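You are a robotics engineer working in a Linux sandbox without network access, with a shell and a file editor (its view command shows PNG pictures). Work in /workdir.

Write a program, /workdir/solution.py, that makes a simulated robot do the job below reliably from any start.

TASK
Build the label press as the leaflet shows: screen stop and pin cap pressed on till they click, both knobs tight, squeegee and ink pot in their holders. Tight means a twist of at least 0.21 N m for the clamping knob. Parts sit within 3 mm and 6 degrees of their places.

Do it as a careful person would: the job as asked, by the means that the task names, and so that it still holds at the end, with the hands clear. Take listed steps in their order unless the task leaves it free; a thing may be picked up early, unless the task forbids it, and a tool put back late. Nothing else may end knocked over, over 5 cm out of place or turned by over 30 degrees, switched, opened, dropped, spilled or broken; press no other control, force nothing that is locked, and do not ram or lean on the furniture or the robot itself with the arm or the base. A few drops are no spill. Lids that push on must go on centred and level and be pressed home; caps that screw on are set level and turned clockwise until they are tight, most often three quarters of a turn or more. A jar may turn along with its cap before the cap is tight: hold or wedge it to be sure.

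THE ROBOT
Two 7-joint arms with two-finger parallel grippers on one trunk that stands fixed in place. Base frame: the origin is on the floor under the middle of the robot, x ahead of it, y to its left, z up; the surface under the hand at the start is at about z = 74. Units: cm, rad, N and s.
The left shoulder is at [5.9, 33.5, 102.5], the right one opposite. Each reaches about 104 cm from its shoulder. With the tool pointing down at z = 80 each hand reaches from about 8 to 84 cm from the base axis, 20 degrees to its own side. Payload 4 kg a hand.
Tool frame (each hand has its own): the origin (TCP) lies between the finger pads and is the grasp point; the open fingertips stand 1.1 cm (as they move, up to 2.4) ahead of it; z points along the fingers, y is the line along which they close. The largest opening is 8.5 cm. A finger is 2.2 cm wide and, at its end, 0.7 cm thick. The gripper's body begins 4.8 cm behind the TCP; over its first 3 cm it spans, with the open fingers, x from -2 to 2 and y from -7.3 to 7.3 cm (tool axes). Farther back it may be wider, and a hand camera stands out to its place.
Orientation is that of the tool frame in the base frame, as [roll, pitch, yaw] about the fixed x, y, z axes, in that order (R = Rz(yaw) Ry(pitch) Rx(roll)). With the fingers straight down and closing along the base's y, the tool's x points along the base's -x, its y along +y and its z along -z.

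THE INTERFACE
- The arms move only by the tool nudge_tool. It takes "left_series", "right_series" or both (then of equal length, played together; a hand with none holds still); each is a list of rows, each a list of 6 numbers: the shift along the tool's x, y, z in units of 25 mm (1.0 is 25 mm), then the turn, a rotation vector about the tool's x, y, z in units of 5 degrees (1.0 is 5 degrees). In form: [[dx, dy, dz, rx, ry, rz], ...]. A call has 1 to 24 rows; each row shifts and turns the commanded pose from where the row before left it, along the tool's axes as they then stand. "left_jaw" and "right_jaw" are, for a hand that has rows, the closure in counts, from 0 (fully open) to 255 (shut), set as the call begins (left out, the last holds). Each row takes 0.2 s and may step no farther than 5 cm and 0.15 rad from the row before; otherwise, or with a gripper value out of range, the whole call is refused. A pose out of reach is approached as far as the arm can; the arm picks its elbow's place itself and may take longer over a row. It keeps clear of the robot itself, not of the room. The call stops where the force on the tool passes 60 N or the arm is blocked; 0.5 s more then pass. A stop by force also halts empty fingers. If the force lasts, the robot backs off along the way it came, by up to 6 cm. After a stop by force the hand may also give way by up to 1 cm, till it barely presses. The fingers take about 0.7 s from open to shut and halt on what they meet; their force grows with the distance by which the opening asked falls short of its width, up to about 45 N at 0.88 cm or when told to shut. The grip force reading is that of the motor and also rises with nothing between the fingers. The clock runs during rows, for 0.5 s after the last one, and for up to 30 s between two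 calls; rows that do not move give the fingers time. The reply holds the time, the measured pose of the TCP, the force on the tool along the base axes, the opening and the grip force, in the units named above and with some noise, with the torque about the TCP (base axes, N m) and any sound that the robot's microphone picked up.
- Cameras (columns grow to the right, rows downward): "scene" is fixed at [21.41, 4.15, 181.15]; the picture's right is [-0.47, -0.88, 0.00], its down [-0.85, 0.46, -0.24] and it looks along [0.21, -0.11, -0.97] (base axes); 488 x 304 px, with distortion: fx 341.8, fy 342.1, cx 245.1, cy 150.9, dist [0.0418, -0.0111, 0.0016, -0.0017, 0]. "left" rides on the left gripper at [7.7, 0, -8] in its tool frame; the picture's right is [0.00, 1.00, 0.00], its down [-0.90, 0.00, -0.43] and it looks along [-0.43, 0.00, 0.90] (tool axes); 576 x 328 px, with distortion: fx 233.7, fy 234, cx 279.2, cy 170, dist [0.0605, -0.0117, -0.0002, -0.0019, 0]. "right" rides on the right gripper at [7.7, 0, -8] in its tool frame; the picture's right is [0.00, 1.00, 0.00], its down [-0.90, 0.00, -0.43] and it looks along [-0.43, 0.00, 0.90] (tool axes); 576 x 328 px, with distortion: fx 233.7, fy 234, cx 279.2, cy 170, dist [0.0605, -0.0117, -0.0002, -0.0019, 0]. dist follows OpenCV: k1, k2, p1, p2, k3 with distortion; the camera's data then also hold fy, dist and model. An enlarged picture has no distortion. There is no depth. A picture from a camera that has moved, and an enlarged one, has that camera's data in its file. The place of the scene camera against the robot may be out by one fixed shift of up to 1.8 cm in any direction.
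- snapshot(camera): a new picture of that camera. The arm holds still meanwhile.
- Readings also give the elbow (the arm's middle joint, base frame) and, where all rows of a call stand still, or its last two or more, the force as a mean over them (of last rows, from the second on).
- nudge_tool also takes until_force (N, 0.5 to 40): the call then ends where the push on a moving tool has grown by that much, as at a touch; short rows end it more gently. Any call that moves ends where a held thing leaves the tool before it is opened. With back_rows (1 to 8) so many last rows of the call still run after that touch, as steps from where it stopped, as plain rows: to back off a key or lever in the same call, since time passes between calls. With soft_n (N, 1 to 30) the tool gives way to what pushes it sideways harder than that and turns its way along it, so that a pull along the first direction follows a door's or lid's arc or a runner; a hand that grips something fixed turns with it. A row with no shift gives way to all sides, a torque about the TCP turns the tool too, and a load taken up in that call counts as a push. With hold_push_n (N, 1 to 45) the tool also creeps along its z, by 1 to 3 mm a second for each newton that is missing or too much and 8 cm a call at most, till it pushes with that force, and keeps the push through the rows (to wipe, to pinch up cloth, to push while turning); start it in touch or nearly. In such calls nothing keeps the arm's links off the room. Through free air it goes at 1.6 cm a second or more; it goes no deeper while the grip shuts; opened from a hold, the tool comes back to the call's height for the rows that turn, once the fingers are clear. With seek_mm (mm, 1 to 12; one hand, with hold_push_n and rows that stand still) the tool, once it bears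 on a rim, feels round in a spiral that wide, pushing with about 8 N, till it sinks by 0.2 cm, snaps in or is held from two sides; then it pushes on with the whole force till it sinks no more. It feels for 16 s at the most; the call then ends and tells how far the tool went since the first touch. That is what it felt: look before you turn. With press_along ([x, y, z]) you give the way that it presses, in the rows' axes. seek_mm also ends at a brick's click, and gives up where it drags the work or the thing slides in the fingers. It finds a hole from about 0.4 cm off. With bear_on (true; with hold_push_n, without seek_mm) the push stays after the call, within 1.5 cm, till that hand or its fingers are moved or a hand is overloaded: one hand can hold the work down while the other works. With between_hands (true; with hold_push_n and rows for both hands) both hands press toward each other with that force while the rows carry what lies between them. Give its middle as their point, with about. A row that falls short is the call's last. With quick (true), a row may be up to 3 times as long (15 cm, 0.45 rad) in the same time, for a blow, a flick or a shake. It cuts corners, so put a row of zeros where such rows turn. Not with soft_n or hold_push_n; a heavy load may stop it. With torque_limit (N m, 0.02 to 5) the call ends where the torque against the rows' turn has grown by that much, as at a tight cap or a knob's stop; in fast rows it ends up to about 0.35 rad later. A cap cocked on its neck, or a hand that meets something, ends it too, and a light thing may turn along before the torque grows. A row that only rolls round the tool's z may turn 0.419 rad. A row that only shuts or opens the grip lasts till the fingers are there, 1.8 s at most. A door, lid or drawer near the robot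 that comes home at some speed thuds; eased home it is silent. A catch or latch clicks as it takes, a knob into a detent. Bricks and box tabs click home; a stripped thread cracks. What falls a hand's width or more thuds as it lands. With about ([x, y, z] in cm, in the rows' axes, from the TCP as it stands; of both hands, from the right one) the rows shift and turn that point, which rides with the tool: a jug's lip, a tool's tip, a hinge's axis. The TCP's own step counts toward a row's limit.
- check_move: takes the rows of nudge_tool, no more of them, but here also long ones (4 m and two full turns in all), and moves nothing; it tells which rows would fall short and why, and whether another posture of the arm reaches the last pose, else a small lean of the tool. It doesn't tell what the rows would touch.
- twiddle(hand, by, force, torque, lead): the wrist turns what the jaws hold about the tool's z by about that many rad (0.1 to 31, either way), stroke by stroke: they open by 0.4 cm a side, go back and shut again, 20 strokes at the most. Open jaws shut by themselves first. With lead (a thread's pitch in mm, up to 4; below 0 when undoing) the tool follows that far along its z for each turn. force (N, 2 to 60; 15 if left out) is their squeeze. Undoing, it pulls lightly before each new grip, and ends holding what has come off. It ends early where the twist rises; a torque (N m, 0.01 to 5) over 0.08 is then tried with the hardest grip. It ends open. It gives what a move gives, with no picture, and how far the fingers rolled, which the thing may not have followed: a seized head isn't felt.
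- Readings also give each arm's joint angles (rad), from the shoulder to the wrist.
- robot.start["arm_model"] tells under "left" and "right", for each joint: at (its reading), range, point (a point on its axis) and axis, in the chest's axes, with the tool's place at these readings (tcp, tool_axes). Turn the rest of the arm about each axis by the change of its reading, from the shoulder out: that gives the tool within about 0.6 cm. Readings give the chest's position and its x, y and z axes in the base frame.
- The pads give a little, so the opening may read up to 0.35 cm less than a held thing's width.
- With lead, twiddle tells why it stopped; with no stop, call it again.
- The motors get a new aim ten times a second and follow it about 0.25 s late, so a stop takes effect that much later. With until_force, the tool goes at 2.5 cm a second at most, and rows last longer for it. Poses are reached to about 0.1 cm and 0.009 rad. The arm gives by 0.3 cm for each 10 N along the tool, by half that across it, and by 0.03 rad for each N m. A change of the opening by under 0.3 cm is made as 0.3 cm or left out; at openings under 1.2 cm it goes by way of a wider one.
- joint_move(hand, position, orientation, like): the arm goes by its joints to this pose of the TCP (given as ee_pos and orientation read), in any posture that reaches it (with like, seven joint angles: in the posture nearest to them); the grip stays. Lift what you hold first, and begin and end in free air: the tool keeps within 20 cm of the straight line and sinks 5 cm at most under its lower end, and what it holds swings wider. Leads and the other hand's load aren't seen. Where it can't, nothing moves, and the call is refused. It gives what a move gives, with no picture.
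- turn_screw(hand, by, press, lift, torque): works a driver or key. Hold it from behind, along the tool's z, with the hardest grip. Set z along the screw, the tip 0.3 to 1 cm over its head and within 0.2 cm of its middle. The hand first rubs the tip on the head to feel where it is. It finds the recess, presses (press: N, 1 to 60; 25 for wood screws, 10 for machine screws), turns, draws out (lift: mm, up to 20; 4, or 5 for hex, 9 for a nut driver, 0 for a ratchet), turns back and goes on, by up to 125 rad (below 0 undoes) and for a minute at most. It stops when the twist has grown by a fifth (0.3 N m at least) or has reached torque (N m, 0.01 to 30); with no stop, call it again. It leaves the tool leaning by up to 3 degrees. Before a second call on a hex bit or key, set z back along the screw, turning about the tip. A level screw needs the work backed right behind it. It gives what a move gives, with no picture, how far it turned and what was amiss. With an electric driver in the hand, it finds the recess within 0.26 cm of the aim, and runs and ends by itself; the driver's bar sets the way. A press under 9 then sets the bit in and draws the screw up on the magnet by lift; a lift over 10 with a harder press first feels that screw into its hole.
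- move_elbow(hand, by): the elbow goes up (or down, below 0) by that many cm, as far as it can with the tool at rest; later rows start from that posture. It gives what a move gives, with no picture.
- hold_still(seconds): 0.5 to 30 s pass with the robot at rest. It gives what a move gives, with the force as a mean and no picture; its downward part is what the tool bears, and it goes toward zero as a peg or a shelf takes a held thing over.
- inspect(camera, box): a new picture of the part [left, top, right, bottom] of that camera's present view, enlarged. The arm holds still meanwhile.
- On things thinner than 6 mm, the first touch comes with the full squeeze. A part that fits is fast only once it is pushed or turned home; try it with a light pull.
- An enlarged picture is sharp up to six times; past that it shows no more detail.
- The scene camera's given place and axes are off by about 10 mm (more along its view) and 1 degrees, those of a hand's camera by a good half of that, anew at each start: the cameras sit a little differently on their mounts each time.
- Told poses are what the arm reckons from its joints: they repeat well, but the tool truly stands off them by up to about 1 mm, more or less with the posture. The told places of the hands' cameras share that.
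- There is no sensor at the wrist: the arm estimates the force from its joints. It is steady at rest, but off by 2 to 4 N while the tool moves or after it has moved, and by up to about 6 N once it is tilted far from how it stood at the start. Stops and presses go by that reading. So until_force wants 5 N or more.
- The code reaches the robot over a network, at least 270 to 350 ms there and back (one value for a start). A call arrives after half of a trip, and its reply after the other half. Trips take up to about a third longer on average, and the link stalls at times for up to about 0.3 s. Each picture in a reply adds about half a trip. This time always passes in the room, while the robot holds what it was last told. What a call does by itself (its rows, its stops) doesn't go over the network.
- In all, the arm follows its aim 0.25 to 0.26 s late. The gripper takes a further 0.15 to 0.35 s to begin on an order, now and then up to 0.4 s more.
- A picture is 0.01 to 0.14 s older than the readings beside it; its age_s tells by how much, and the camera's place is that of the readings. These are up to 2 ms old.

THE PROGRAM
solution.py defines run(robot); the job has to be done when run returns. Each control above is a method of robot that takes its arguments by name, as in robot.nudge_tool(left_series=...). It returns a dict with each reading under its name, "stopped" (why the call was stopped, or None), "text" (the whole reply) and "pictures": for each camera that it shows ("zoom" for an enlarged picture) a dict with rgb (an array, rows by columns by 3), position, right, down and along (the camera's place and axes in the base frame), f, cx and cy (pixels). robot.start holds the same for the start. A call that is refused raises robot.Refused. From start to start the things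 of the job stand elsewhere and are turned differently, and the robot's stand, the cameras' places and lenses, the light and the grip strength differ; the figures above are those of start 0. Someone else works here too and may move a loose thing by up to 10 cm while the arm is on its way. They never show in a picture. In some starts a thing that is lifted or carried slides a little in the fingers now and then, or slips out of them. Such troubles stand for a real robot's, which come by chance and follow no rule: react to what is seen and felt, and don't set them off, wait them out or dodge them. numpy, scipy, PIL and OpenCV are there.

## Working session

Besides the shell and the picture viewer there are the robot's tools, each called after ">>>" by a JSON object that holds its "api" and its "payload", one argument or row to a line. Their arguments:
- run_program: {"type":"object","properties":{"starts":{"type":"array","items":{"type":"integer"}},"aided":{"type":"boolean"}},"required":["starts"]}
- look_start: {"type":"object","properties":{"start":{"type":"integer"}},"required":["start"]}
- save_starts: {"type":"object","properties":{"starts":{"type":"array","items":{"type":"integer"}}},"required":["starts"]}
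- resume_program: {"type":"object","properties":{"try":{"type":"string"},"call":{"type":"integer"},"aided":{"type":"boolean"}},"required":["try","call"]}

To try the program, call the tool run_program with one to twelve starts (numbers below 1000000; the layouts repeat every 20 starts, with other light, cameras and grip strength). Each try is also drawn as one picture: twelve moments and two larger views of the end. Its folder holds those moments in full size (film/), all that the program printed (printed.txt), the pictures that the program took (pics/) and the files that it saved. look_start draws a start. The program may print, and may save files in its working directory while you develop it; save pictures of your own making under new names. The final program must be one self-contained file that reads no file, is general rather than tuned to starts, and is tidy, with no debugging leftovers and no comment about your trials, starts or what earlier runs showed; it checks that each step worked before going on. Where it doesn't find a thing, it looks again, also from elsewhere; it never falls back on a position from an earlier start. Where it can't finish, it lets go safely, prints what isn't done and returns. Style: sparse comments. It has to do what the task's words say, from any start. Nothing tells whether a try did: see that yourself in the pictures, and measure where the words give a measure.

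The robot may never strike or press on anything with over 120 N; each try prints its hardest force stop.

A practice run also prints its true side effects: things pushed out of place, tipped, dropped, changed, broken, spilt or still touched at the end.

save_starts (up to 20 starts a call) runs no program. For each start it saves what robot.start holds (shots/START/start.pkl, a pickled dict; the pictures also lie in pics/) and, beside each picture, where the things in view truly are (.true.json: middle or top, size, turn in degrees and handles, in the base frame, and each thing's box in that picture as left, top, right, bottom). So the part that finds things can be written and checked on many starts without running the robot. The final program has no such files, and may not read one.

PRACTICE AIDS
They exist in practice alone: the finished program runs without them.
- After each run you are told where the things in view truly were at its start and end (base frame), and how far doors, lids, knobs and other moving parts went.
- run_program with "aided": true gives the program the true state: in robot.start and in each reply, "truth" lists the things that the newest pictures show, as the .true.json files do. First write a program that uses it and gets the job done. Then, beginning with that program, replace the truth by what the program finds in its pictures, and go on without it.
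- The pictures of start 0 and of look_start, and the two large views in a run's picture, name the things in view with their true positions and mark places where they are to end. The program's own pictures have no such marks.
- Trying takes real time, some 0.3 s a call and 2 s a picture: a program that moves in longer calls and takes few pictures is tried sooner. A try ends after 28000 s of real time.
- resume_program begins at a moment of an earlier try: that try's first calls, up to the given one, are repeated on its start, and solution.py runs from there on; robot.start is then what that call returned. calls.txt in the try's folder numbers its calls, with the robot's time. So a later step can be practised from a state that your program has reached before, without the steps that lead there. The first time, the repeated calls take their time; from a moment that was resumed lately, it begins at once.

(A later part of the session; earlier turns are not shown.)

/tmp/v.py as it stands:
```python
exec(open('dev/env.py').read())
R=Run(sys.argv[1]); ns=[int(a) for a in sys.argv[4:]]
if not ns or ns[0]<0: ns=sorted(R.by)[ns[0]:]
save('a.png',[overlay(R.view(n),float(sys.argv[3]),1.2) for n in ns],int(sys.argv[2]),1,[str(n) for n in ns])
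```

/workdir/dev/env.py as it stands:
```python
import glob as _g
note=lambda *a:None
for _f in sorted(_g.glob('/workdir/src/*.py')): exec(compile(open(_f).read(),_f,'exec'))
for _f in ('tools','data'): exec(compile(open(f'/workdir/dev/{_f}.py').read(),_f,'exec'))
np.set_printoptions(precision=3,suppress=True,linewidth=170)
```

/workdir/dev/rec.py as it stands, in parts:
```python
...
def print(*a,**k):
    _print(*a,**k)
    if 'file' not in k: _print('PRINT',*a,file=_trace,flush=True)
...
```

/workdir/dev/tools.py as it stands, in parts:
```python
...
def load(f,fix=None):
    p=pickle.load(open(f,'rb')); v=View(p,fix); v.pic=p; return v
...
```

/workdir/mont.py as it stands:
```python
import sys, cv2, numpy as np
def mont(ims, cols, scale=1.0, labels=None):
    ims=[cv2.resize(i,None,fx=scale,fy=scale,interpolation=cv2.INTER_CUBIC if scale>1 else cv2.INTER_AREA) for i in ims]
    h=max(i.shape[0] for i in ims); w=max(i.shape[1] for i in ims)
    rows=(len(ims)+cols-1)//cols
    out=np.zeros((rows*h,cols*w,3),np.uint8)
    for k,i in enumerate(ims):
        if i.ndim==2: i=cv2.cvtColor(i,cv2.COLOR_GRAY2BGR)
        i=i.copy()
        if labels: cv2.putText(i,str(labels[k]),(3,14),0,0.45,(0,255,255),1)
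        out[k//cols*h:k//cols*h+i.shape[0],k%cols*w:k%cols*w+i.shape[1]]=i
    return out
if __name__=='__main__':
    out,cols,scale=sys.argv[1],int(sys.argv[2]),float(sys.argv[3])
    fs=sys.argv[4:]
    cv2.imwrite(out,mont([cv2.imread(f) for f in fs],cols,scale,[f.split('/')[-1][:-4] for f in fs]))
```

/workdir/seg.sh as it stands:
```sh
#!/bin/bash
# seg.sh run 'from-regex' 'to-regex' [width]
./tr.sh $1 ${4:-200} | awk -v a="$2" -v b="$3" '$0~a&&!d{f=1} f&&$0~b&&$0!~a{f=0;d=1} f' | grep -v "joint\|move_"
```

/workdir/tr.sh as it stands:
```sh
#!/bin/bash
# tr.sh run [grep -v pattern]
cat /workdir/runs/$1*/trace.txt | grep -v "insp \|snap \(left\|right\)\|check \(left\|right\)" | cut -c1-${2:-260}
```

```bash
cd /workdir; ./seg.sh 020_start100 'plan hinge pin' 'PRINT the hinge pin is not' 220 | grep -v "^register" | tail -42
```

```text
 # 312 496.2 nudge r11 [34.24, -60.04, 106.07] F[0.8, 2.1, 2.9] w8.53 
 # 315 505.2 nudge l4 [66.52, 20.77, 84.65] F[-1.8, 1.3, 1.2] w8.53 {'left_jaw': 0} 
relook hinge pin [-0. -0.21 0. 0. 0. 0.01] 0.45 0.69
 # 318 507.4 nudge l3 [66.46, 20.67, 81.44] F[-2.1, -1.0, 0.4] w4.62 {'left_jaw': 117} 
 # 319 509.8 nudge l1 [66.46, 20.71, 77.7] F[-1.5, -1.0, 0.3] w4.62 {'until_force': 9} 
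 # 320 511.9 nudge l1 [66.43, 20.71, 77.69] F[-1.6, -0.9, -0.1] w2.24 {'left_jaw': 255} 
 # 321 513.2 nudge l3 [66.45, 20.69, 79.79] F[-1.6, 0.0, -0.1] w2.24 
 # 322 514.7 nudge l3 [66.43, 20.68, 84.78] F[-2.4, 0.1, -0.4] w2.24 
regard hinge pin (([-0.06, 0.04, 0.01, 0. , -0.01, 0.01]), 0.61, 0.79) (([-0.09, 0.04, 0.04, 0. , -0.01, 0.01]), 0.6, 0.78)
 # 325 518.1 nudge l8 [61.83, -9.11, 86.34] F[-0.9, 1.6, -1.4] w2.24 
 # 329 521.6 nudge l3 [63.4, 4.31, 84.89] F[-1.7, 1.0, -0.8] w2.24 
 # 330 522.8 nudge l1 [63.37, 4.33, 81.9] F[-2.5, 0.9, -1.5] w2.24 
 # 334 533.7 nudge r4 [52.02, -4.49, 85.43] F[-1.7, -1.4, 4.5] w8.53 {'right_jaw': 0} 
regard hinge pin (([ 0.03, 0.01, -0.01, -0. , -0. , -0.01]), 0.43, 0.59) (([ 0.06, -0.01, -0.03, -0. , 0.04, -0. ]), 0.39, 0.55)
line up [-0.208 -1.283 0.006 0.004 -0. 0.001]
 # 339 537.3 nudge l2 [63.15, 3.02, 81.91] F[-0.4, 0.6, -0.1] w2.24 
regard hinge pin (([ 0.02, 0. , -0.02, 0. , -0. , 0. ]), 0.46, 0.6) (([ 0.27, -0.02, -0.11, -0. , 0.04, -0. ]), 0.33, 0.44)
line up [-0.019 0.026 -0.017 0.006 -0.001 -0.001]
 # 344 540.9 nudge l1 [63.15, 2.95, 81.9] F[-0.9, 1.1, -0.7] w2.24 
 # 345 542.9 nudge l23 [63.15, 1.81, 81.91] F[-2.0, 3.1, -1.6] w2.24 {'until_force': 12} stopped in row 5 (left hand): TOUCH
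short 13.14
 # 346 560.4 nudge l3 [63.16, 1.63, 82.35] F[-0.5, 8.2, 0.0] w2.24 {'hold_push_n': 15, 'press_along': [-0.97, 0.0, 0.24], 'seek_mm': 3} the left tool went since the first touch: [0.06, -0.18, 0.36]
short 12.96
 # 347 562.0 nudge l22 [63.09, 1.44, 82.41] F[-0.6, 0.7, -0.2] w2.24 {'until_force': 12} stopped in row 3 (left hand): TOUCH
short 12.76
 # 348 574.8 nudge l3 [62.14, -6.37, 82.4] F[1.3, 3.0, -1.7] w2.24 {'hold_push_n': 15, 'press_along': [-0.97, -0.0, 0.24], 'seek_mm': 4} 
short 4.89
 # 349 579.8 nudge l21 [61.56, -11.36, 82.38] F[-0.5, 1.0, -2.4] w2.24 {'until_force': 12} 
short -0.13
 # 351 585.7 nudge r24 [38.71, -40.05, 99.82] F[-1.0, -0.7, 2.3] w8.53 
 # 352 589.3 nudge r13 [34.05, -60.08, 105.99] F[1.3, 3.3, -0.2] w8.53 
 # 353 591.5 nudge l1 [61.5, -11.27, 82.39] F[-1.8, 0.7, 0.2] w3.13 {'left_jaw': 162} 
 # 354 592.7 nudge l2 [61.46, -11.19, 84.45] F[-0.2, 1.4, -0.3] w3.13 
 # 355 594.3 nudge l3 [61.43, -11.14, 89.45] F[-1.8, 1.1, -0.6] w3.13 
 # 356 596.1 nudge l1 [61.45, -11.13, 89.4] F[-2.4, 0.4, -0.3] w8.53 {'left_jaw': 0} 
examine hinge pin [-0.012 -0.014 0.046 -0. 0.005 -0.002] 0.26 240 0.62 9.3
 # 361 600.9 nudge l11 [57.31, -18.93, 90.4] F[-1.2, 1.5, 1.5] w8.53 {'left_jaw': 0} 
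examine hinge pin [-0.467 -0.074 -0.014 -0. 0.008 0.001] 0.39 222 0.65 4.7
 # 366 604.7 nudge l6 [58.44, -16.29, 90.38] F[-1.2, -0.9, 0.4] w8.53 {'left_jaw': 0} 
examine hinge pin [-0.474 -0.056 -0.022 -0. 0.01 0.003] 0.39 225 0.61 4.7
 # 371 608.5 nudge l6 [57.32, -18.86, 90.33] F[1.0, -0.1, 0.1] w8.53 {'left_jaw': 0} 
examine hinge pin [-0.406 -0.098 0.18 -0. 0.014 0.003] 0.25 223 0.64 4.7
```

```bash
cd /workdir; ./seg.sh 020_start109 'plan screen stop' 'PRINT the hinge block slipped' 170 | grep -v "^register\|_jaw': 0}\|until_force': 9} $" | awk '/PRINT|plan|relook|regard|line up|short|found|gone|relay|heard|stopped|255|seek/' | cut -c1-200 | head -120
```

```text
plan screen stop [52 62] [72 64] [ inf 1.43]
relook screen stop [ 0.03 -0.11 0. 0. 0. 0.01] 0.55 0.59
 # 158 310.0 nudge r1 [34.87, 17.14, 76.76] F[0.5, -3.2, 3.1] w0.0 {'right_jaw': 255} 
PRINT the fingers missed the screen stop
found screen stop [39.62 7.17 74.86] -61 [1. 0. 0.] 1.23
plan screen stop [56 62] [72 64] [3.16 1.43]
relook screen stop [0.02 0.16 0. 0. 0. 0.01] 0.56 0.64
 # 181 358.6 nudge r1 [38.25, 9.36, 76.91] F[1.2, -2.0, 0.6] w1.93 {'right_jaw': 255} 
regard screen stop (([ 0.01, 0.04, 0.01, 0. , 0.01, -0. ]), 0.5, 0.68) (([-0.16, 0.03, 0.24, -0. , 0.1 , -0. ]), 0.51, 0.68)
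regard screen stop (([ 0.01, 0.02, -0.01, 0. , 0. , -0. ]), 0.49, 0.69) (([-0.14, -0.01, 0.31, -0. , 0.08, 0. ]), 0.56, 0.77)
line up [ 0.06 0.083 -1.273 -0.074 0.001 0. ]
regard screen stop (([ 0.01, -0. , 0. , 0. , -0.01, 0. ]), 0.6, 0.8) (([ 0.01, -0. , 0. , 0. , -0.02, -0. ]), 0.62, 0.82)
line up [ 0.002 0.043 -0.004 0.016 -0.001 0. ]
 # 194 377.0 nudge r10 [26.83, -18.71, 79.92] F[-1.2, -2.7, 4.0] w1.89 {'until_force': 9} stopped in row 10 (right hand): TOUCH
short 0.17
 # 195 379.1 nudge r6 [26.79, -18.9, 79.63] F[-2.4, -4.7, 19.8] w1.89 {'hold_push_n': 22, 'press_along': [0.9, -0.0, 0.44]} heard: snap
short -0.08
plan platen post [64 56] [58 58] [0. 0.23]
relook platen post [ 0.01 0.02 0. -0. -0. -0.04] 0.15 0.84
found platen post [55.17 21.42 75.9 ] 73 [ 0. -0. 1.] 1.08
PRINT the platen post is no longer where it lay
plan platen post [64 56] [58 58] [0. 0.23]
relook platen post [0.2 0.41 0. 0. 0. 0.18] 0.18 0.85
found ink pot [55.02 21.52 75.89] -1 [-0. -0. 1.] 1.13
PRINT the platen post is no longer where it lay
found platen post [ 19.54 -31.42 75.39] -177 [ 1. -0.01 -0. ] 0.85
plan platen post [66 24] [58 58] [ inf 1.96]
relook platen post [ 0.38 0.62 0.1 0.05 0. -0.01] 0.29 0.4
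 # 301 556.7 nudge r1 [19.66, -33.28, 76.25] F[2.7, -0.7, 0.0] w3.01 {'right_jaw': 255} 
regard platen post (([ 0.04, 0.01, 0.01, -0. , 0. , 0. ]), 0.16, 0.27) (([ 1. , -0.01, -0.43, -0. , -0.32, -0. ]), 0.38, 0.5)
regard platen post (([-0.02, 0.02, -0. , -0. , 0.01, 0. ]), 0.38, 0.45) (([-0.1 , 0.02, 0.72, -0. , 0.14, 0. ]), 0.35, 0.37)
line up [-0.03 0.095 -1.261 0.005 0.006 -0.002]
regard platen post (([-0., 0., 0., -0., 0., -0.]), 0.41, 0.44) (([ 0.13, -0. , 0.46, 0. , 0.15, -0. ]), 0.53, 0.49)
line up [-0.456 -0.041 0.392 0.001 0.144 -0.001]
regard platen post (([ 0.01, 0. , -0.01, 0. , 0. , -0. ]), 0.51, 0.43) (([ 0.01, 0. , 0. , 0. , -0.05, -0. ]), 0.53, 0.44)
line up [ 0.012 -0.028 -0.027 -0.007 -0.002 -0.005]
 # 317 576.2 nudge r11 [33.96, -21.07, 80.92] F[1.0, -0.9, 1.2] w3.01 {'until_force': 9} stopped in row 9 (right hand): TOUCH
short 1.23
 # 318 592.4 nudge r3 [34.35, -20.82, 80.51] F[-1.9, -2.1, 1.6] w3.01 {'hold_push_n': 12, 'press_along': [0.35, -0.0, 0.94], 'seek_mm': 3} the right tool went since the f
short 0.84
 # 319 593.9 nudge r4 [34.41, -20.87, 80.51] F[-0.4, -0.6, 1.2] w3.01 {'until_force': 9} stopped in row 3 (right hand): TOUCH
short 0.83
 # 320 611.3 nudge r3 [34.41, -20.89, 80.5] F[9.0, -11.9, 4.9] w3.01 {'hold_push_n': 12, 'press_along': [0.32, -0.02, 0.95], 'seek_mm': 4} the right tool went since the f
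short 0.82
 # 321 612.8 nudge r4 [34.43, -20.92, 80.47] F[0.6, -1.0, 1.4] w3.01 {'until_force': 9} stopped in row 3 (right hand): TOUCH
short 0.78
short 0.78
regard platen post (([-0.01, -0. , 0. , -0. , 0.04, 0. ]), 0.47, 0.45) (([-0.14, 0. , 0.16, -0. , 0.03, 0. ]), 0.52, 0.5)
line up [-0.611 -0.091 -1.289 0.002 0.053 0.001]
regard platen post (([ 0.02, -0. , -0. , -0. , 0.01, -0. ]), 0.55, 0.48) (([ 0.01, -0.01, 0.16, -0. , -0.01, 0. ]), 0.46, 0.36)
line up [-0.095 -0.052 -0.012 0.003 0.01 0.001]
 # 329 622.8 nudge r11 [33.99, -21.05, 80.84] F[-0.3, 0.2, 1.7] w3.01 {'until_force': 9} stopped in row 9 (right hand): TOUCH
short 1.18
 # 330 639.5 nudge r3 [34.47, -20.85, 80.52] F[-0.4, -1.7, 0.0] w3.01 {'hold_push_n': 12, 'press_along': [0.39, 0.0, 0.92], 'seek_mm': 3} the right tool went since the fi
short 0.88
 # 331 641.0 nudge r5 [34.52, -20.88, 80.53] F[1.8, -0.8, 2.1] w3.01 {'until_force': 9} stopped in row 3 (right hand): TOUCH
short 0.88
 # 332 658.5 nudge r3 [34.55, -21.03, 80.45] F[5.5, 11.6, 4.7] w3.01 {'hold_push_n': 12, 'press_along': [0.36, -0.01, 0.93], 'seek_mm': 4} the right tool went since the f
short 0.83
 # 333 660.0 nudge r4 [34.56, -21.01, 80.47] F[-0.9, -1.7, 3.4] w3.01 {'until_force': 9} stopped in row 3 (right hand): TOUCH
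short 0.84
short 0.84
regard platen post (([-0.01, -0. , -0. , -0. , 0.01, 0. ]), 0.53, 0.52) (([-0.01, -0. , 0. , -0. , 0.01, 0. ]), 0.54, 0.53)
line up [ 0.02 0.091 -1.257 -0.007 0.076 0.015]
regard platen post (([ 0.01, 0.01, -0. , -0. , 0. , -0. ]), 0.61, 0.55) (([-0.15, 0.01, 0.17, -0. , -0.01, 0. ]), 0.59, 0.51)
line up [-0.847 -0.025 0.029 0.009 0.012 0.001]
regard platen post (([-0.01, 0. , 0. , 0. , -0. , -0. ]), 0.56, 0.48) (([-0.09, -0. , 0.1 , 0. , -0.01, -0. ]), 0.52, 0.42)
line up [-0.15 -0.03 0.075 -0.001 -0.006 0.003]
 # 344 672.2 nudge r11 [33.98, -21.01, 80.84] F[0.6, -1.1, 2.4] w3.01 {'until_force': 9} stopped in row 8 (right hand): TOUCH
short 1.16
 # 345 688.9 nudge r3 [34.54, -20.85, 80.49] F[1.1, -1.9, 0.5] w3.01 {'hold_push_n': 12, 'press_along': [0.4, 0.0, 0.92], 'seek_mm': 3} the right tool went since the firs
short 0.82
 # 346 690.5 nudge r4 [34.59, -20.91, 80.48] F[-1.3, -0.8, 2.1] w3.01 {'until_force': 9} stopped in row 3 (right hand): TOUCH
short 0.8
 # 347 707.9 nudge r3 [34.3, -20.99, 80.4] F[9.3, 0.4, 11.5] w3.01 {'hold_push_n': 12, 'press_along': [0.37, -0.0, 0.93], 'seek_mm': 4} the right tool went since the firs
short 0.76
 # 348 709.7 nudge r4 [34.44, -21.0, 80.24] F[-0.6, -0.6, 2.5] w3.01 {'until_force': 9} stopped in row 4 (right hand): TOUCH
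short 0.57
short 0.57
PRINT the platen post does not go in
regard platen post (([ 0.03, 0.03, 0.01, -0. , 0.01, 0. ]), 0.32, 0.38) (([-0.02, 0.03, 0.02, 0. , 0.1 , 0. ]), 0.42, 0.45)
plan platen post [64 64] [58 58] [0. 0.13]
relook platen post [-0.57 0.87 0. 0. 0. -0.04] 0.21 0.66
 # 369 749.2 nudge l1 [43.4, -1.15, 78.33] F[-3.2, -2.4, -0.4] w3.01 {'left_jaw': 255} 
regard platen post (([ 0.02, 0. , -0. , -0. , 0. , 0. ]), 0.16, 0.28) (([ 0.08, 0. , 0.43, -0. , -0.46, 0. ]), 0.56, 0.7)
regard platen post (([ 0.05, -0.01, 0. , -0. , -0. , 0. ]), 0.45, 0.68) (([-0.13, 0.01, 0.1 , -0. , -0.02, 0. ]), 0.69, 0.92)
line up [ 0.024 -0.034 -1.318 0.003 0.001 0.004]
regard platen post (([ 0. , -0. , -0.01, -0. , -0. , 0. ]), 0.45, 0.69) (([-0.17, -0.01, 0.02, -0. , -0.09, -0. ]), 0.35, 0.56)
line up [ 0.048 0.042 0.001 0.001 -0.004 0.003]
 # 383 770.2 nudge l11 [33.09, -21.01, 79.92] F[-1.2, -1.8, -2.4] w3.01 {'until_force': 9} stopped in row 11 (left hand): TOUCH
short 0.56
 # 384 787.8 nudge l3 [32.99, -20.92, 79.79] F[-3.4, 2.4, 9.4] w3.01 {'hold_push_n': 12, 'press_along': [-0.46, -0.0, 0.89], 'seek_mm': 3} the left tool went since the fi
short 0.49
 # 385 789.4 nudge l3 [33.06, -20.96, 79.86] F[-1.8, -2.0, -1.0] w3.01 {'until_force': 9} stopped in row 3 (left hand): TOUCH
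short 0.52
 # 386 806.8 nudge l3 [33.02, -20.99, 79.83] F[3.3, -2.9, 4.8] w3.01 {'hold_push_n': 12, 'press_along': [-0.48, -0.01, 0.88], 'seek_mm': 4} the left tool went since the f
short 0.5
 # 387 808.5 nudge l3 [33.04, -21.01, 79.86] F[-1.1, -2.8, -1.3] w3.01 {'until_force': 9} stopped in row 3 (left hand): TOUCH
short 0.51
short 0.51
regard platen post (([-0.01, 0. , -0.03, 0. , -0.01, 0. ]), 0.54, 0.79) (([-0.11, 0.01, 0.16, -0. , -0. , 0. ]), 0.48, 0.72)
line up [ 0.165 0.086 -1.279 0.009 0.015 0. ]
regard platen post (([ 0.01, -0. , -0.02, -0. , -0.01, 0. ]), 0.61, 0.83) (([-0.17, 0.01, 0.13, 0. , -0. , -0. ]), 0.81, 1.02)
line up [-0.004 0.07 -0.034 0.003 -0.006 0.001]
 # 395 818.9 nudge l11 [33.22, -21.03, 79.98] F[-3.9, -1.4, 0.3] w3.01 {'until_force': 9} stopped in row 11 (left hand): TOUCH
short 0.75
 # 396 836.3 nudge l3 [32.88, -20.93, 79.71] F[-0.5, -1.8, 6.3] w3.01 {'hold_push_n': 12, 'press_along': [-0.46, -0.0, 0.89], 'seek_mm': 3} the left tool went since the f
short 0.57
 # 397 838.0 nudge l3 [33.0, -21.0, 79.84] F[-4.0, -3.1, -1.0] w3.01 {'until_force': 9} stopped in row 3 (left hand): TOUCH
short 0.64
 # 398 855.5 nudge l3 [32.96, -20.98, 79.81] F[3.4, -2.6, 6.4] w3.01 {'hold_push_n': 12, 'press_along': [-0.49, -0.0, 0.87], 'seek_mm': 4} the left tool went since the fi
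short 0.63
 # 399 857.0 nudge l3 [32.99, -21.02, 79.82] F[-2.1, -2.3, -0.7] w3.01 {'until_force': 9} stopped in row 3 (left hand): TOUCH
short 0.63
short 0.63
regard platen post (([ 0. , -0. , -0.01, 0. , -0. , -0. ]), 0.75, 1.02) (([ 0. , -0. , -0.02, 0. , -0. , -0. ]), 0.77, 1.04)
line up [ 0.162 0.072 -1.192 0.004 0.032 0.003]
regard platen post (([ 0. , 0. , -0.01, 0. , -0. , 0. ]), 0.73, 0.97) (([-0.17, 0. , 0.15, 0. , 0.01, -0. ]), 0.81, 1.04)
line up [-0.051 -0.011 0.026 -0.002 -0.001 0.004]
 # 407 867.4 nudge l11 [33.18, -21.0, 79.92] F[-3.6, 0.2, -0.6] w3.01 {'until_force': 9} stopped in row 11 (left hand): TOUCH
```

```bash
cd /workdir; cat dev/data.py | head -70; grep -n "found\|hint" -B1 runs/020_start109/trace.txt | grep "found\|insp\|hint" | head -60 | cut -c1-110
```

```text
import pickle,glob,sys,time
sys.path.insert(0,'/workdir')
from mont import mont
def decode(p):
    return {**p,'rgb':cv2.imdecode(p['rgb'],1)}
def load_log(d):
    log=pickle.load(open(d+'/log.pkl','rb'))
    for name,kw,rep in log:
        if isinstance(rep,dict): rep['pictures']={c:decode(p) for c,p in rep.get('pictures',{}).items()}
    return log
def shots_of(log):
    """list of dict(hand,pic,kind,rep,kw)"""
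    out=[]; st={}
    for n,(name,kw,rep) in enumerate(log):
        if not isinstance(rep,dict): continue
        st={**st,**rep}
        for c,p in rep['pictures'].items():
            out.append(dict(hand=kw.get('camera',c),pic=p,kind=name,rep=st,kw=kw,n=n))
    return out
SURVEYS=sorted(glob.glob('/workdir/runs/00[67]_start*'),key=lambda s:int(s.split('start')[1]))
def save(name,ims,cols,scale=1,labels=None):
    cv2.imwrite('/workdir/view/'+name,mont(ims,cols,scale,labels))
KINDS={k.name:k for k in (*PARTS,BASE,LEAFLET,STAND,CRADLE)}
class Run:
    def __init__(s,name):
        s.d=glob.glob('/workdir/runs/'+name)[0]; s.log=pickle.load(open(s.d+'/log.pkl','rb')); s.marks=pickle.load(open(s.d+'/marks.pkl','rb'))
        s.by={m['n']:i for i,m in s.marks.items()}; s.trace=open(s.d+'/trace.txt').read().split('\n')
    def state(s,i):
        for name,kw,rep in s.log[i::-1]:
            if isinstance(rep,dict) and 'left_opening' in rep: return rep
    def view(s,n):
        i=s.by[n]; m=s.marks[i]; name,kw,rep=s.log[i]; h=kw['camera']
        v=View(decode(list(rep['pictures'].values())[0]),m['fix'][h],m['tint'][h]); v.mount=m['mount'][h]
        v.told=m.get('offset',{}).get(h,np.eye(4))@v.told; v.st=s.state(i); v.fingers=[finger_shape(round(v.st[h+'_opening'],1))]
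        v.things=[(KINDS[a],T,f) for a,T,f in m['things']]; v.hand=h; v.mark=m
        v.held=(KINDS[m['held'][h][0]],v.tool@m['held'][h][1]) if h in m['held'] else None
        return v
    def before(s,word):
        """call numbers of the last picture before each trace line that starts with word"""
        out=[]; last=None
        for l in s.trace:
            p=l.split()
            if len(p)>2 and p[0]=='#' and p[2] in('insp','snap'): last=int(p[1])
            if l.startswith(word): out.append(last)
        return out
def overlay(v,scale=1.5,gain=1.0,extra=()):
    items=[(k.shape,T) for k,T,f in v.things]+([(v.held[0].shape,v.held[1])] if v.held else [])+list(extra)
    im=cv2.resize(np.clip(v.rgb[:,:,::-1]*gain,0,255).astype(np.uint8),None,fx=scale,fy=scale,interpolation=cv2.INTER_CUBIC)
    for n,(shape,T) in enumerate(items):
        k=v.visible(shape,T,items[:n]+items[n+1:],most=5000)
        for q in v.pixels(apply(T,shape.P[k])): cv2.circle(im,(int(((q[0]+.5)*scale-.5)*16),int(((q[1]+.5)*scale-.5)*16)),16,(0,255,255) if shape is BASE.shape else (255,255,0),-1,cv2.LINE_AA,4)
    return im
61- # 96 insp left [253, 145, 380, 217]
62:found pin in its cradle [51.37 8.31 75.68] -90 [-0. -0. 1.] 1.35
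63- # 97 insp left [158, 211, 286, 284]
64:found squeegee [40.33 24.34 74.81] 155 [ 1. 0. -0.] 1.03
65- # 98 insp left [188, 133, 284, 187]
66:found platen post [54.98 21.69 75.9 ] 28 [-0. 0. 1.] 1.04
67- # 99 insp left [228, 245, 324, 300]
68:found screen stop [36.27 15.23 74.86] 127 [ 1. 0. -0.] 1.18
72- # 105 insp left [169, 139, 330, 230]
73:found platen [27.1 22.8 74.9] 95 [ 0. -0. 1.] 1.43
74- # 106 insp left [237, 152, 385, 236]
75:found clamp bar [25.39 12.48 74.46] 158 [-0. 0. 1.] 1.35
76- # 107 insp left [356, 111, 452, 166]
77:found stand [34.85 -3.22 74.86] 0 [-0. -0. 1.] 1.21
78- # 108 insp left [340, 151, 436, 205]
79:found hinge block [28.38 0.85 77.61] -8 [0. 0. 1.] 1.27
85- # 117 insp right [363, 86, 518, 174]
86:found press head [ 60.28 -47.35 75.57] 11 [-0. 0. 1.] 1.19
87- # 118 insp right [252, 120, 348, 175]
88:found hinge block [ 56.98 -24.26 77.61] 153 [-0. -0. 1.] 0.9
89- # 119 insp right [340, 134, 436, 189]
90:found knob [ 55.05 -38.89 75.06] 11 [0. 0. 1.] 0.91
96:found pin cap [ 47.88 -38.57 74.9 ] -74 [0. 0. 1.] 1.17
97- # 126 insp right [122, 273, 218, 328]
98:found knob [ 31.75 -38.18 75.06] 65 [-0. -0. 1.] 0.97
102- # 132 insp right [153, 44, 375, 170]
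103:found screen [ 40.72 -56.74 74.6 ] -24 [-0. 0. 1.] 1.37
107:hint [ 20. -28. 74.9]
111- # 143 insp right [245, 144, 341, 199]
112:hint [ 39.8 -58.1 74.9]
130:hint [36.3 15.1 74.9]
135- # 168 insp left [283, 112, 392, 174]
136:found screen stop [39.62 7.17 74.86] -61 [1. 0. 0.] 1.23
186- # 211 insp left [170, 100, 391, 226]
187:found platen post [55.17 21.42 75.9 ] 73 [ 0. -0. 1.] 1.08
196- # 219 insp left [166, 99, 384, 223]
197:found ink pot [55.02 21.52 75.89] -1 [-0. -0. 1.] 1.13
199:hint [55.2 21.4 75.9]
202:hint [41.8 8.2 74.9]
205:hint [42.1 18.2 74.9]
227:hint [ 19.8 -31.6 74.9]
243- # 291 insp left [480, 154, 576, 209]
244:found platen post [ 19.54 -31.42 75.39] -177 [ 1. -0.01 -0. ] 0.85
247: # REFUSED joint_move it found no way there; nothing moved
248: # REFUSED joint_move it found no way there; nothing moved
250: # REFUSED joint_move it found no way there; nothing moved
251: # REFUSED joint_move it found no way there; nothing moved
462- # 429 insp left [184, 117, 373, 224]
463:found platen post [44.77 -2.11 75.38] 73 [ 1. -0.01 0. ] 1.29
479:hint [44.6 -2.2 82.4]
482- # 447 insp right [226, 175, 342, 241]
483:found platen post [39.69 -3.62 75.39] 91 [ 1. -0. 0.] 0.98
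504:hint [39. -3.1 75.4]
509- # 471 insp right [215, 131, 336, 200]
510:found platen post [39.01 -3.66 75.39] 69 [ 1. -0. -0.] 1.24
661:hint [34.4 -4. 89.1]
664:hint [44.1 -2. 75.9]
759:PRINT Stopping: the hinge block is not to be found
781: raise Lost(f"the {kind.name} is not to be found")
782:<run_path>.Lost: the hinge block is not to be found
```

```bash
cd /workdir; python3 /tmp/v.py 020_start109 3 0.75 98 211 143 291 300 305 429 447 471 2>&1| tail -1; python3 - <<'E'
exec(open('dev/env.py').read())
R=Run('020_start109'); print([n for n in sorted(R.by) if 285<n<320])
E
```

```text
KeyError: 300
[286, 290, 291, 298, 304, 308, 309, 311, 312, 314, 315]
```

```bash
cd /workdir; python3 /tmp/v.py 020_start109 3 0.7 98 211 143 291 298 304 429 447 471 2>&1| tail -1
```

```text
(no output)
```

View /workdir/view/a.png

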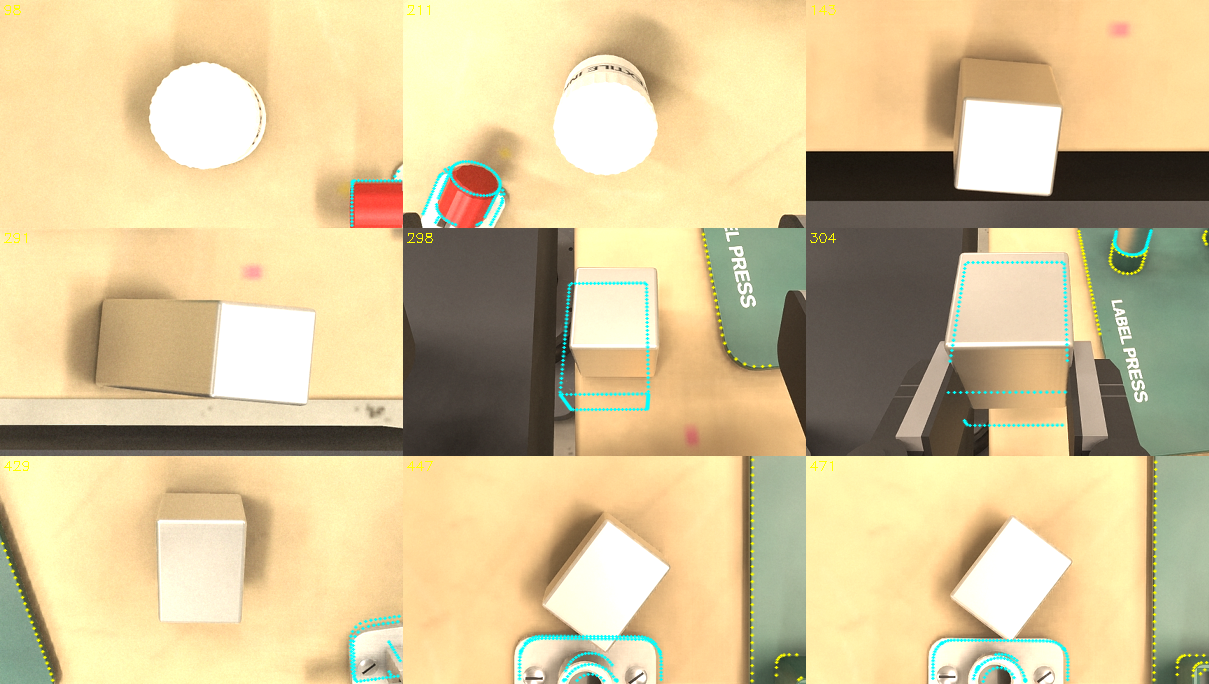

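```bash
cd /workdir; cat dev/tools.py | head -60; ls dev shots/3 shots/3/pics; python3 -c "
import json;d=json.load(open('/workdir/shots/3/pics/'+[f for f in __import__('os').listdir('/workdir/shots/3/pics') if 'scene' in f and 'true' in f][0]));print(str(d)[:600])"
```

```text
import pickle,sys,glob,json,time
sys.path.insert(0,'/workdir')
from mont import mont
def load(f,fix=None):
    p=pickle.load(open(f,'rb')); v=View(p,fix); v.pic=p; return v
def draw(v,items,scale=2,im=None,gain=1.0):
    if im is None: im=cv2.resize(np.clip(v.rgb[:,:,::-1]*gain,0,255).astype(np.uint8),None,fx=scale,fy=scale,interpolation=cv2.INTER_CUBIC)
    for shape,T in items:
        k=v.visible(shape,T,most=5000)
        for q in v.pixels(apply(T,shape.P[k])):
            cv2.circle(im,(int(((q[0]+.5)*scale-.5)*16),int(((q[1]+.5)*scale-.5)*16)),14,(0,255,255) if shape is not None else 0,-1,cv2.LINE_AA,4)
    return im
def fitdims(build,par,free,Ts,groups,spreads,prior=None,cam=False,perview=0.03):
    """groups: list of view lists, one per pose in Ts"""
    par=dict(par); Ts=list(Ts)
    nv=sum(len(g) for g in groups)
    for sp in spreads:
        sh=build(par); n=len(free); N=n+6*len(Ts)+6+3*nv
        dP=[]
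        for f in free:
            s2=build({**par,f:par[f]+1e-5})
            if len(s2.P)!=len(sh.P): s2=build({**par,f:par[f]-1e-5}); dP.append((sh.P-s2.P)/1e-5)
            else: dP.append((s2.P-sh.P)/1e-5)
        H=np.zeros((N,N)); b=np.zeros(N); got=tot=0; iv=0
        H[range(n),range(n)]=1/max(sp,0.1)**2*0.3
        c0=n+6*len(Ts)
        H[range(c0,c0+6),range(c0,c0+6)]=1/np.square([.6]*3+[.012]*3) if cam else 1e12
        for gi,(T,g) in enumerate(zip(Ts,groups)):
            o=n+6*gi; pr=np.array(prior if prior is not None else [9,9,.003,.002,.002,9])
            H[range(o,o+6),range(o,o+6)]=1/pr**2
            for v in g:
                k=v.visible(sh,T,most=1500); iv+=1
                o2=c0+6+3*(iv-1); H[range(o2,o2+3),range(o2,o2+3)]=1/perview**2
                if not hasattr(v,'off'): v.off=np.zeros(3)
                b[o2:o2+3]=-v.off/perview**2
                if len(k)<4: continue
                r,w,J,Jc=v.pull(sh,shifted(T,v.off),k,sp); got+=w.sum(); tot+=sh.weight[k].sum()
                A=np.zeros((len(k),N)); A[:,o:o+6]=J; A[:,c0:c0+6]=Jc; A[:,o2:o2+3]=J[:,:3]
                for i in range(n): A[:,i]=(J[:,:3]*(dP[i][k]@T[:3,:3].T)).sum(1)
                w=w/max(.06,sp)**2; H+=A.T@(A*w[:,None]); b+=A.T@(w*r)
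        d=np.linalg.solve(H,b)
        for i,f in enumerate(free): par[f]+=d[i]
        Ts=[nudged(T,d[n+6*gi:n+6*gi+6]) for gi,T in enumerate(Ts)]
        iv=0
        for g in groups:
            for v in g: v.off=v.off+d[c0+6+3*iv:c0+9+3*iv]; iv+=1
        if cam: fx=groups[0][0].fix; fx[:]=fx@frame(d[c0:c0+3],rot(d[c0+3:c0+6]))
    print('support %.2f'%(got/tot),{k:round(float(par[k]),3) for k in free})
    for T in Ts: print('  pose',T[:3,3].round(3),np.degrees(Rotation.from_matrix(T[:3,:3]).as_euler('xyz')).round(2))
    return par,Ts
dev:
base.pkl
data.py
env.py
fix0.pkl
goto0.py
kin0.py
lib0.py
m_base.py
m_parts.py
ortho.py
prep.pkl
prep.py
rec.py
t_ident.py
tools.py
x_scan.py
x_survey.py

shots/3:
pics
start.pkl

shots/3/pics:
000_left.json
000_left.png
000_left.true.json
000_right.json
000_right.png
000_right.true.json
000_scene.json
000_scene.png
000_scene.true.json
{'time_s': 0.0, 'things': [{'name': 'press base', 'centre': [55.4, -17.7, 77.3], 'size': [23.0, 26.6, 6.6], 'yaw': 97.0, 'tilt': 0, 'foot_top_z': [74.0, 80.6], 'box': [237, 123, 315, 215]}, {'name': 'platen post', 'centre': [36.4, -8.2, 76.0], 'size': [3.0, 3.0, 4.0], 'yaw': -157.0, 'tilt': 0, 'foot_top_z': [74.0, 78.0], 'box': [228, 214, 240, 227]}, {'name': 'label platen', 'centre': [47.5, 14.6, 75.0], 'size': [5.6, 10.0, 2.0], 'yaw': 136.0, 'tilt': 0, 'foot_top_z': [74.0, 76.0], 'box': [156, 149, 186, 185]}, {'name': 'hinge block', 'centre': [64.4, 0.8, 77.7], 'size': [1.6, 3.2, 7.4], 'yaw'
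```

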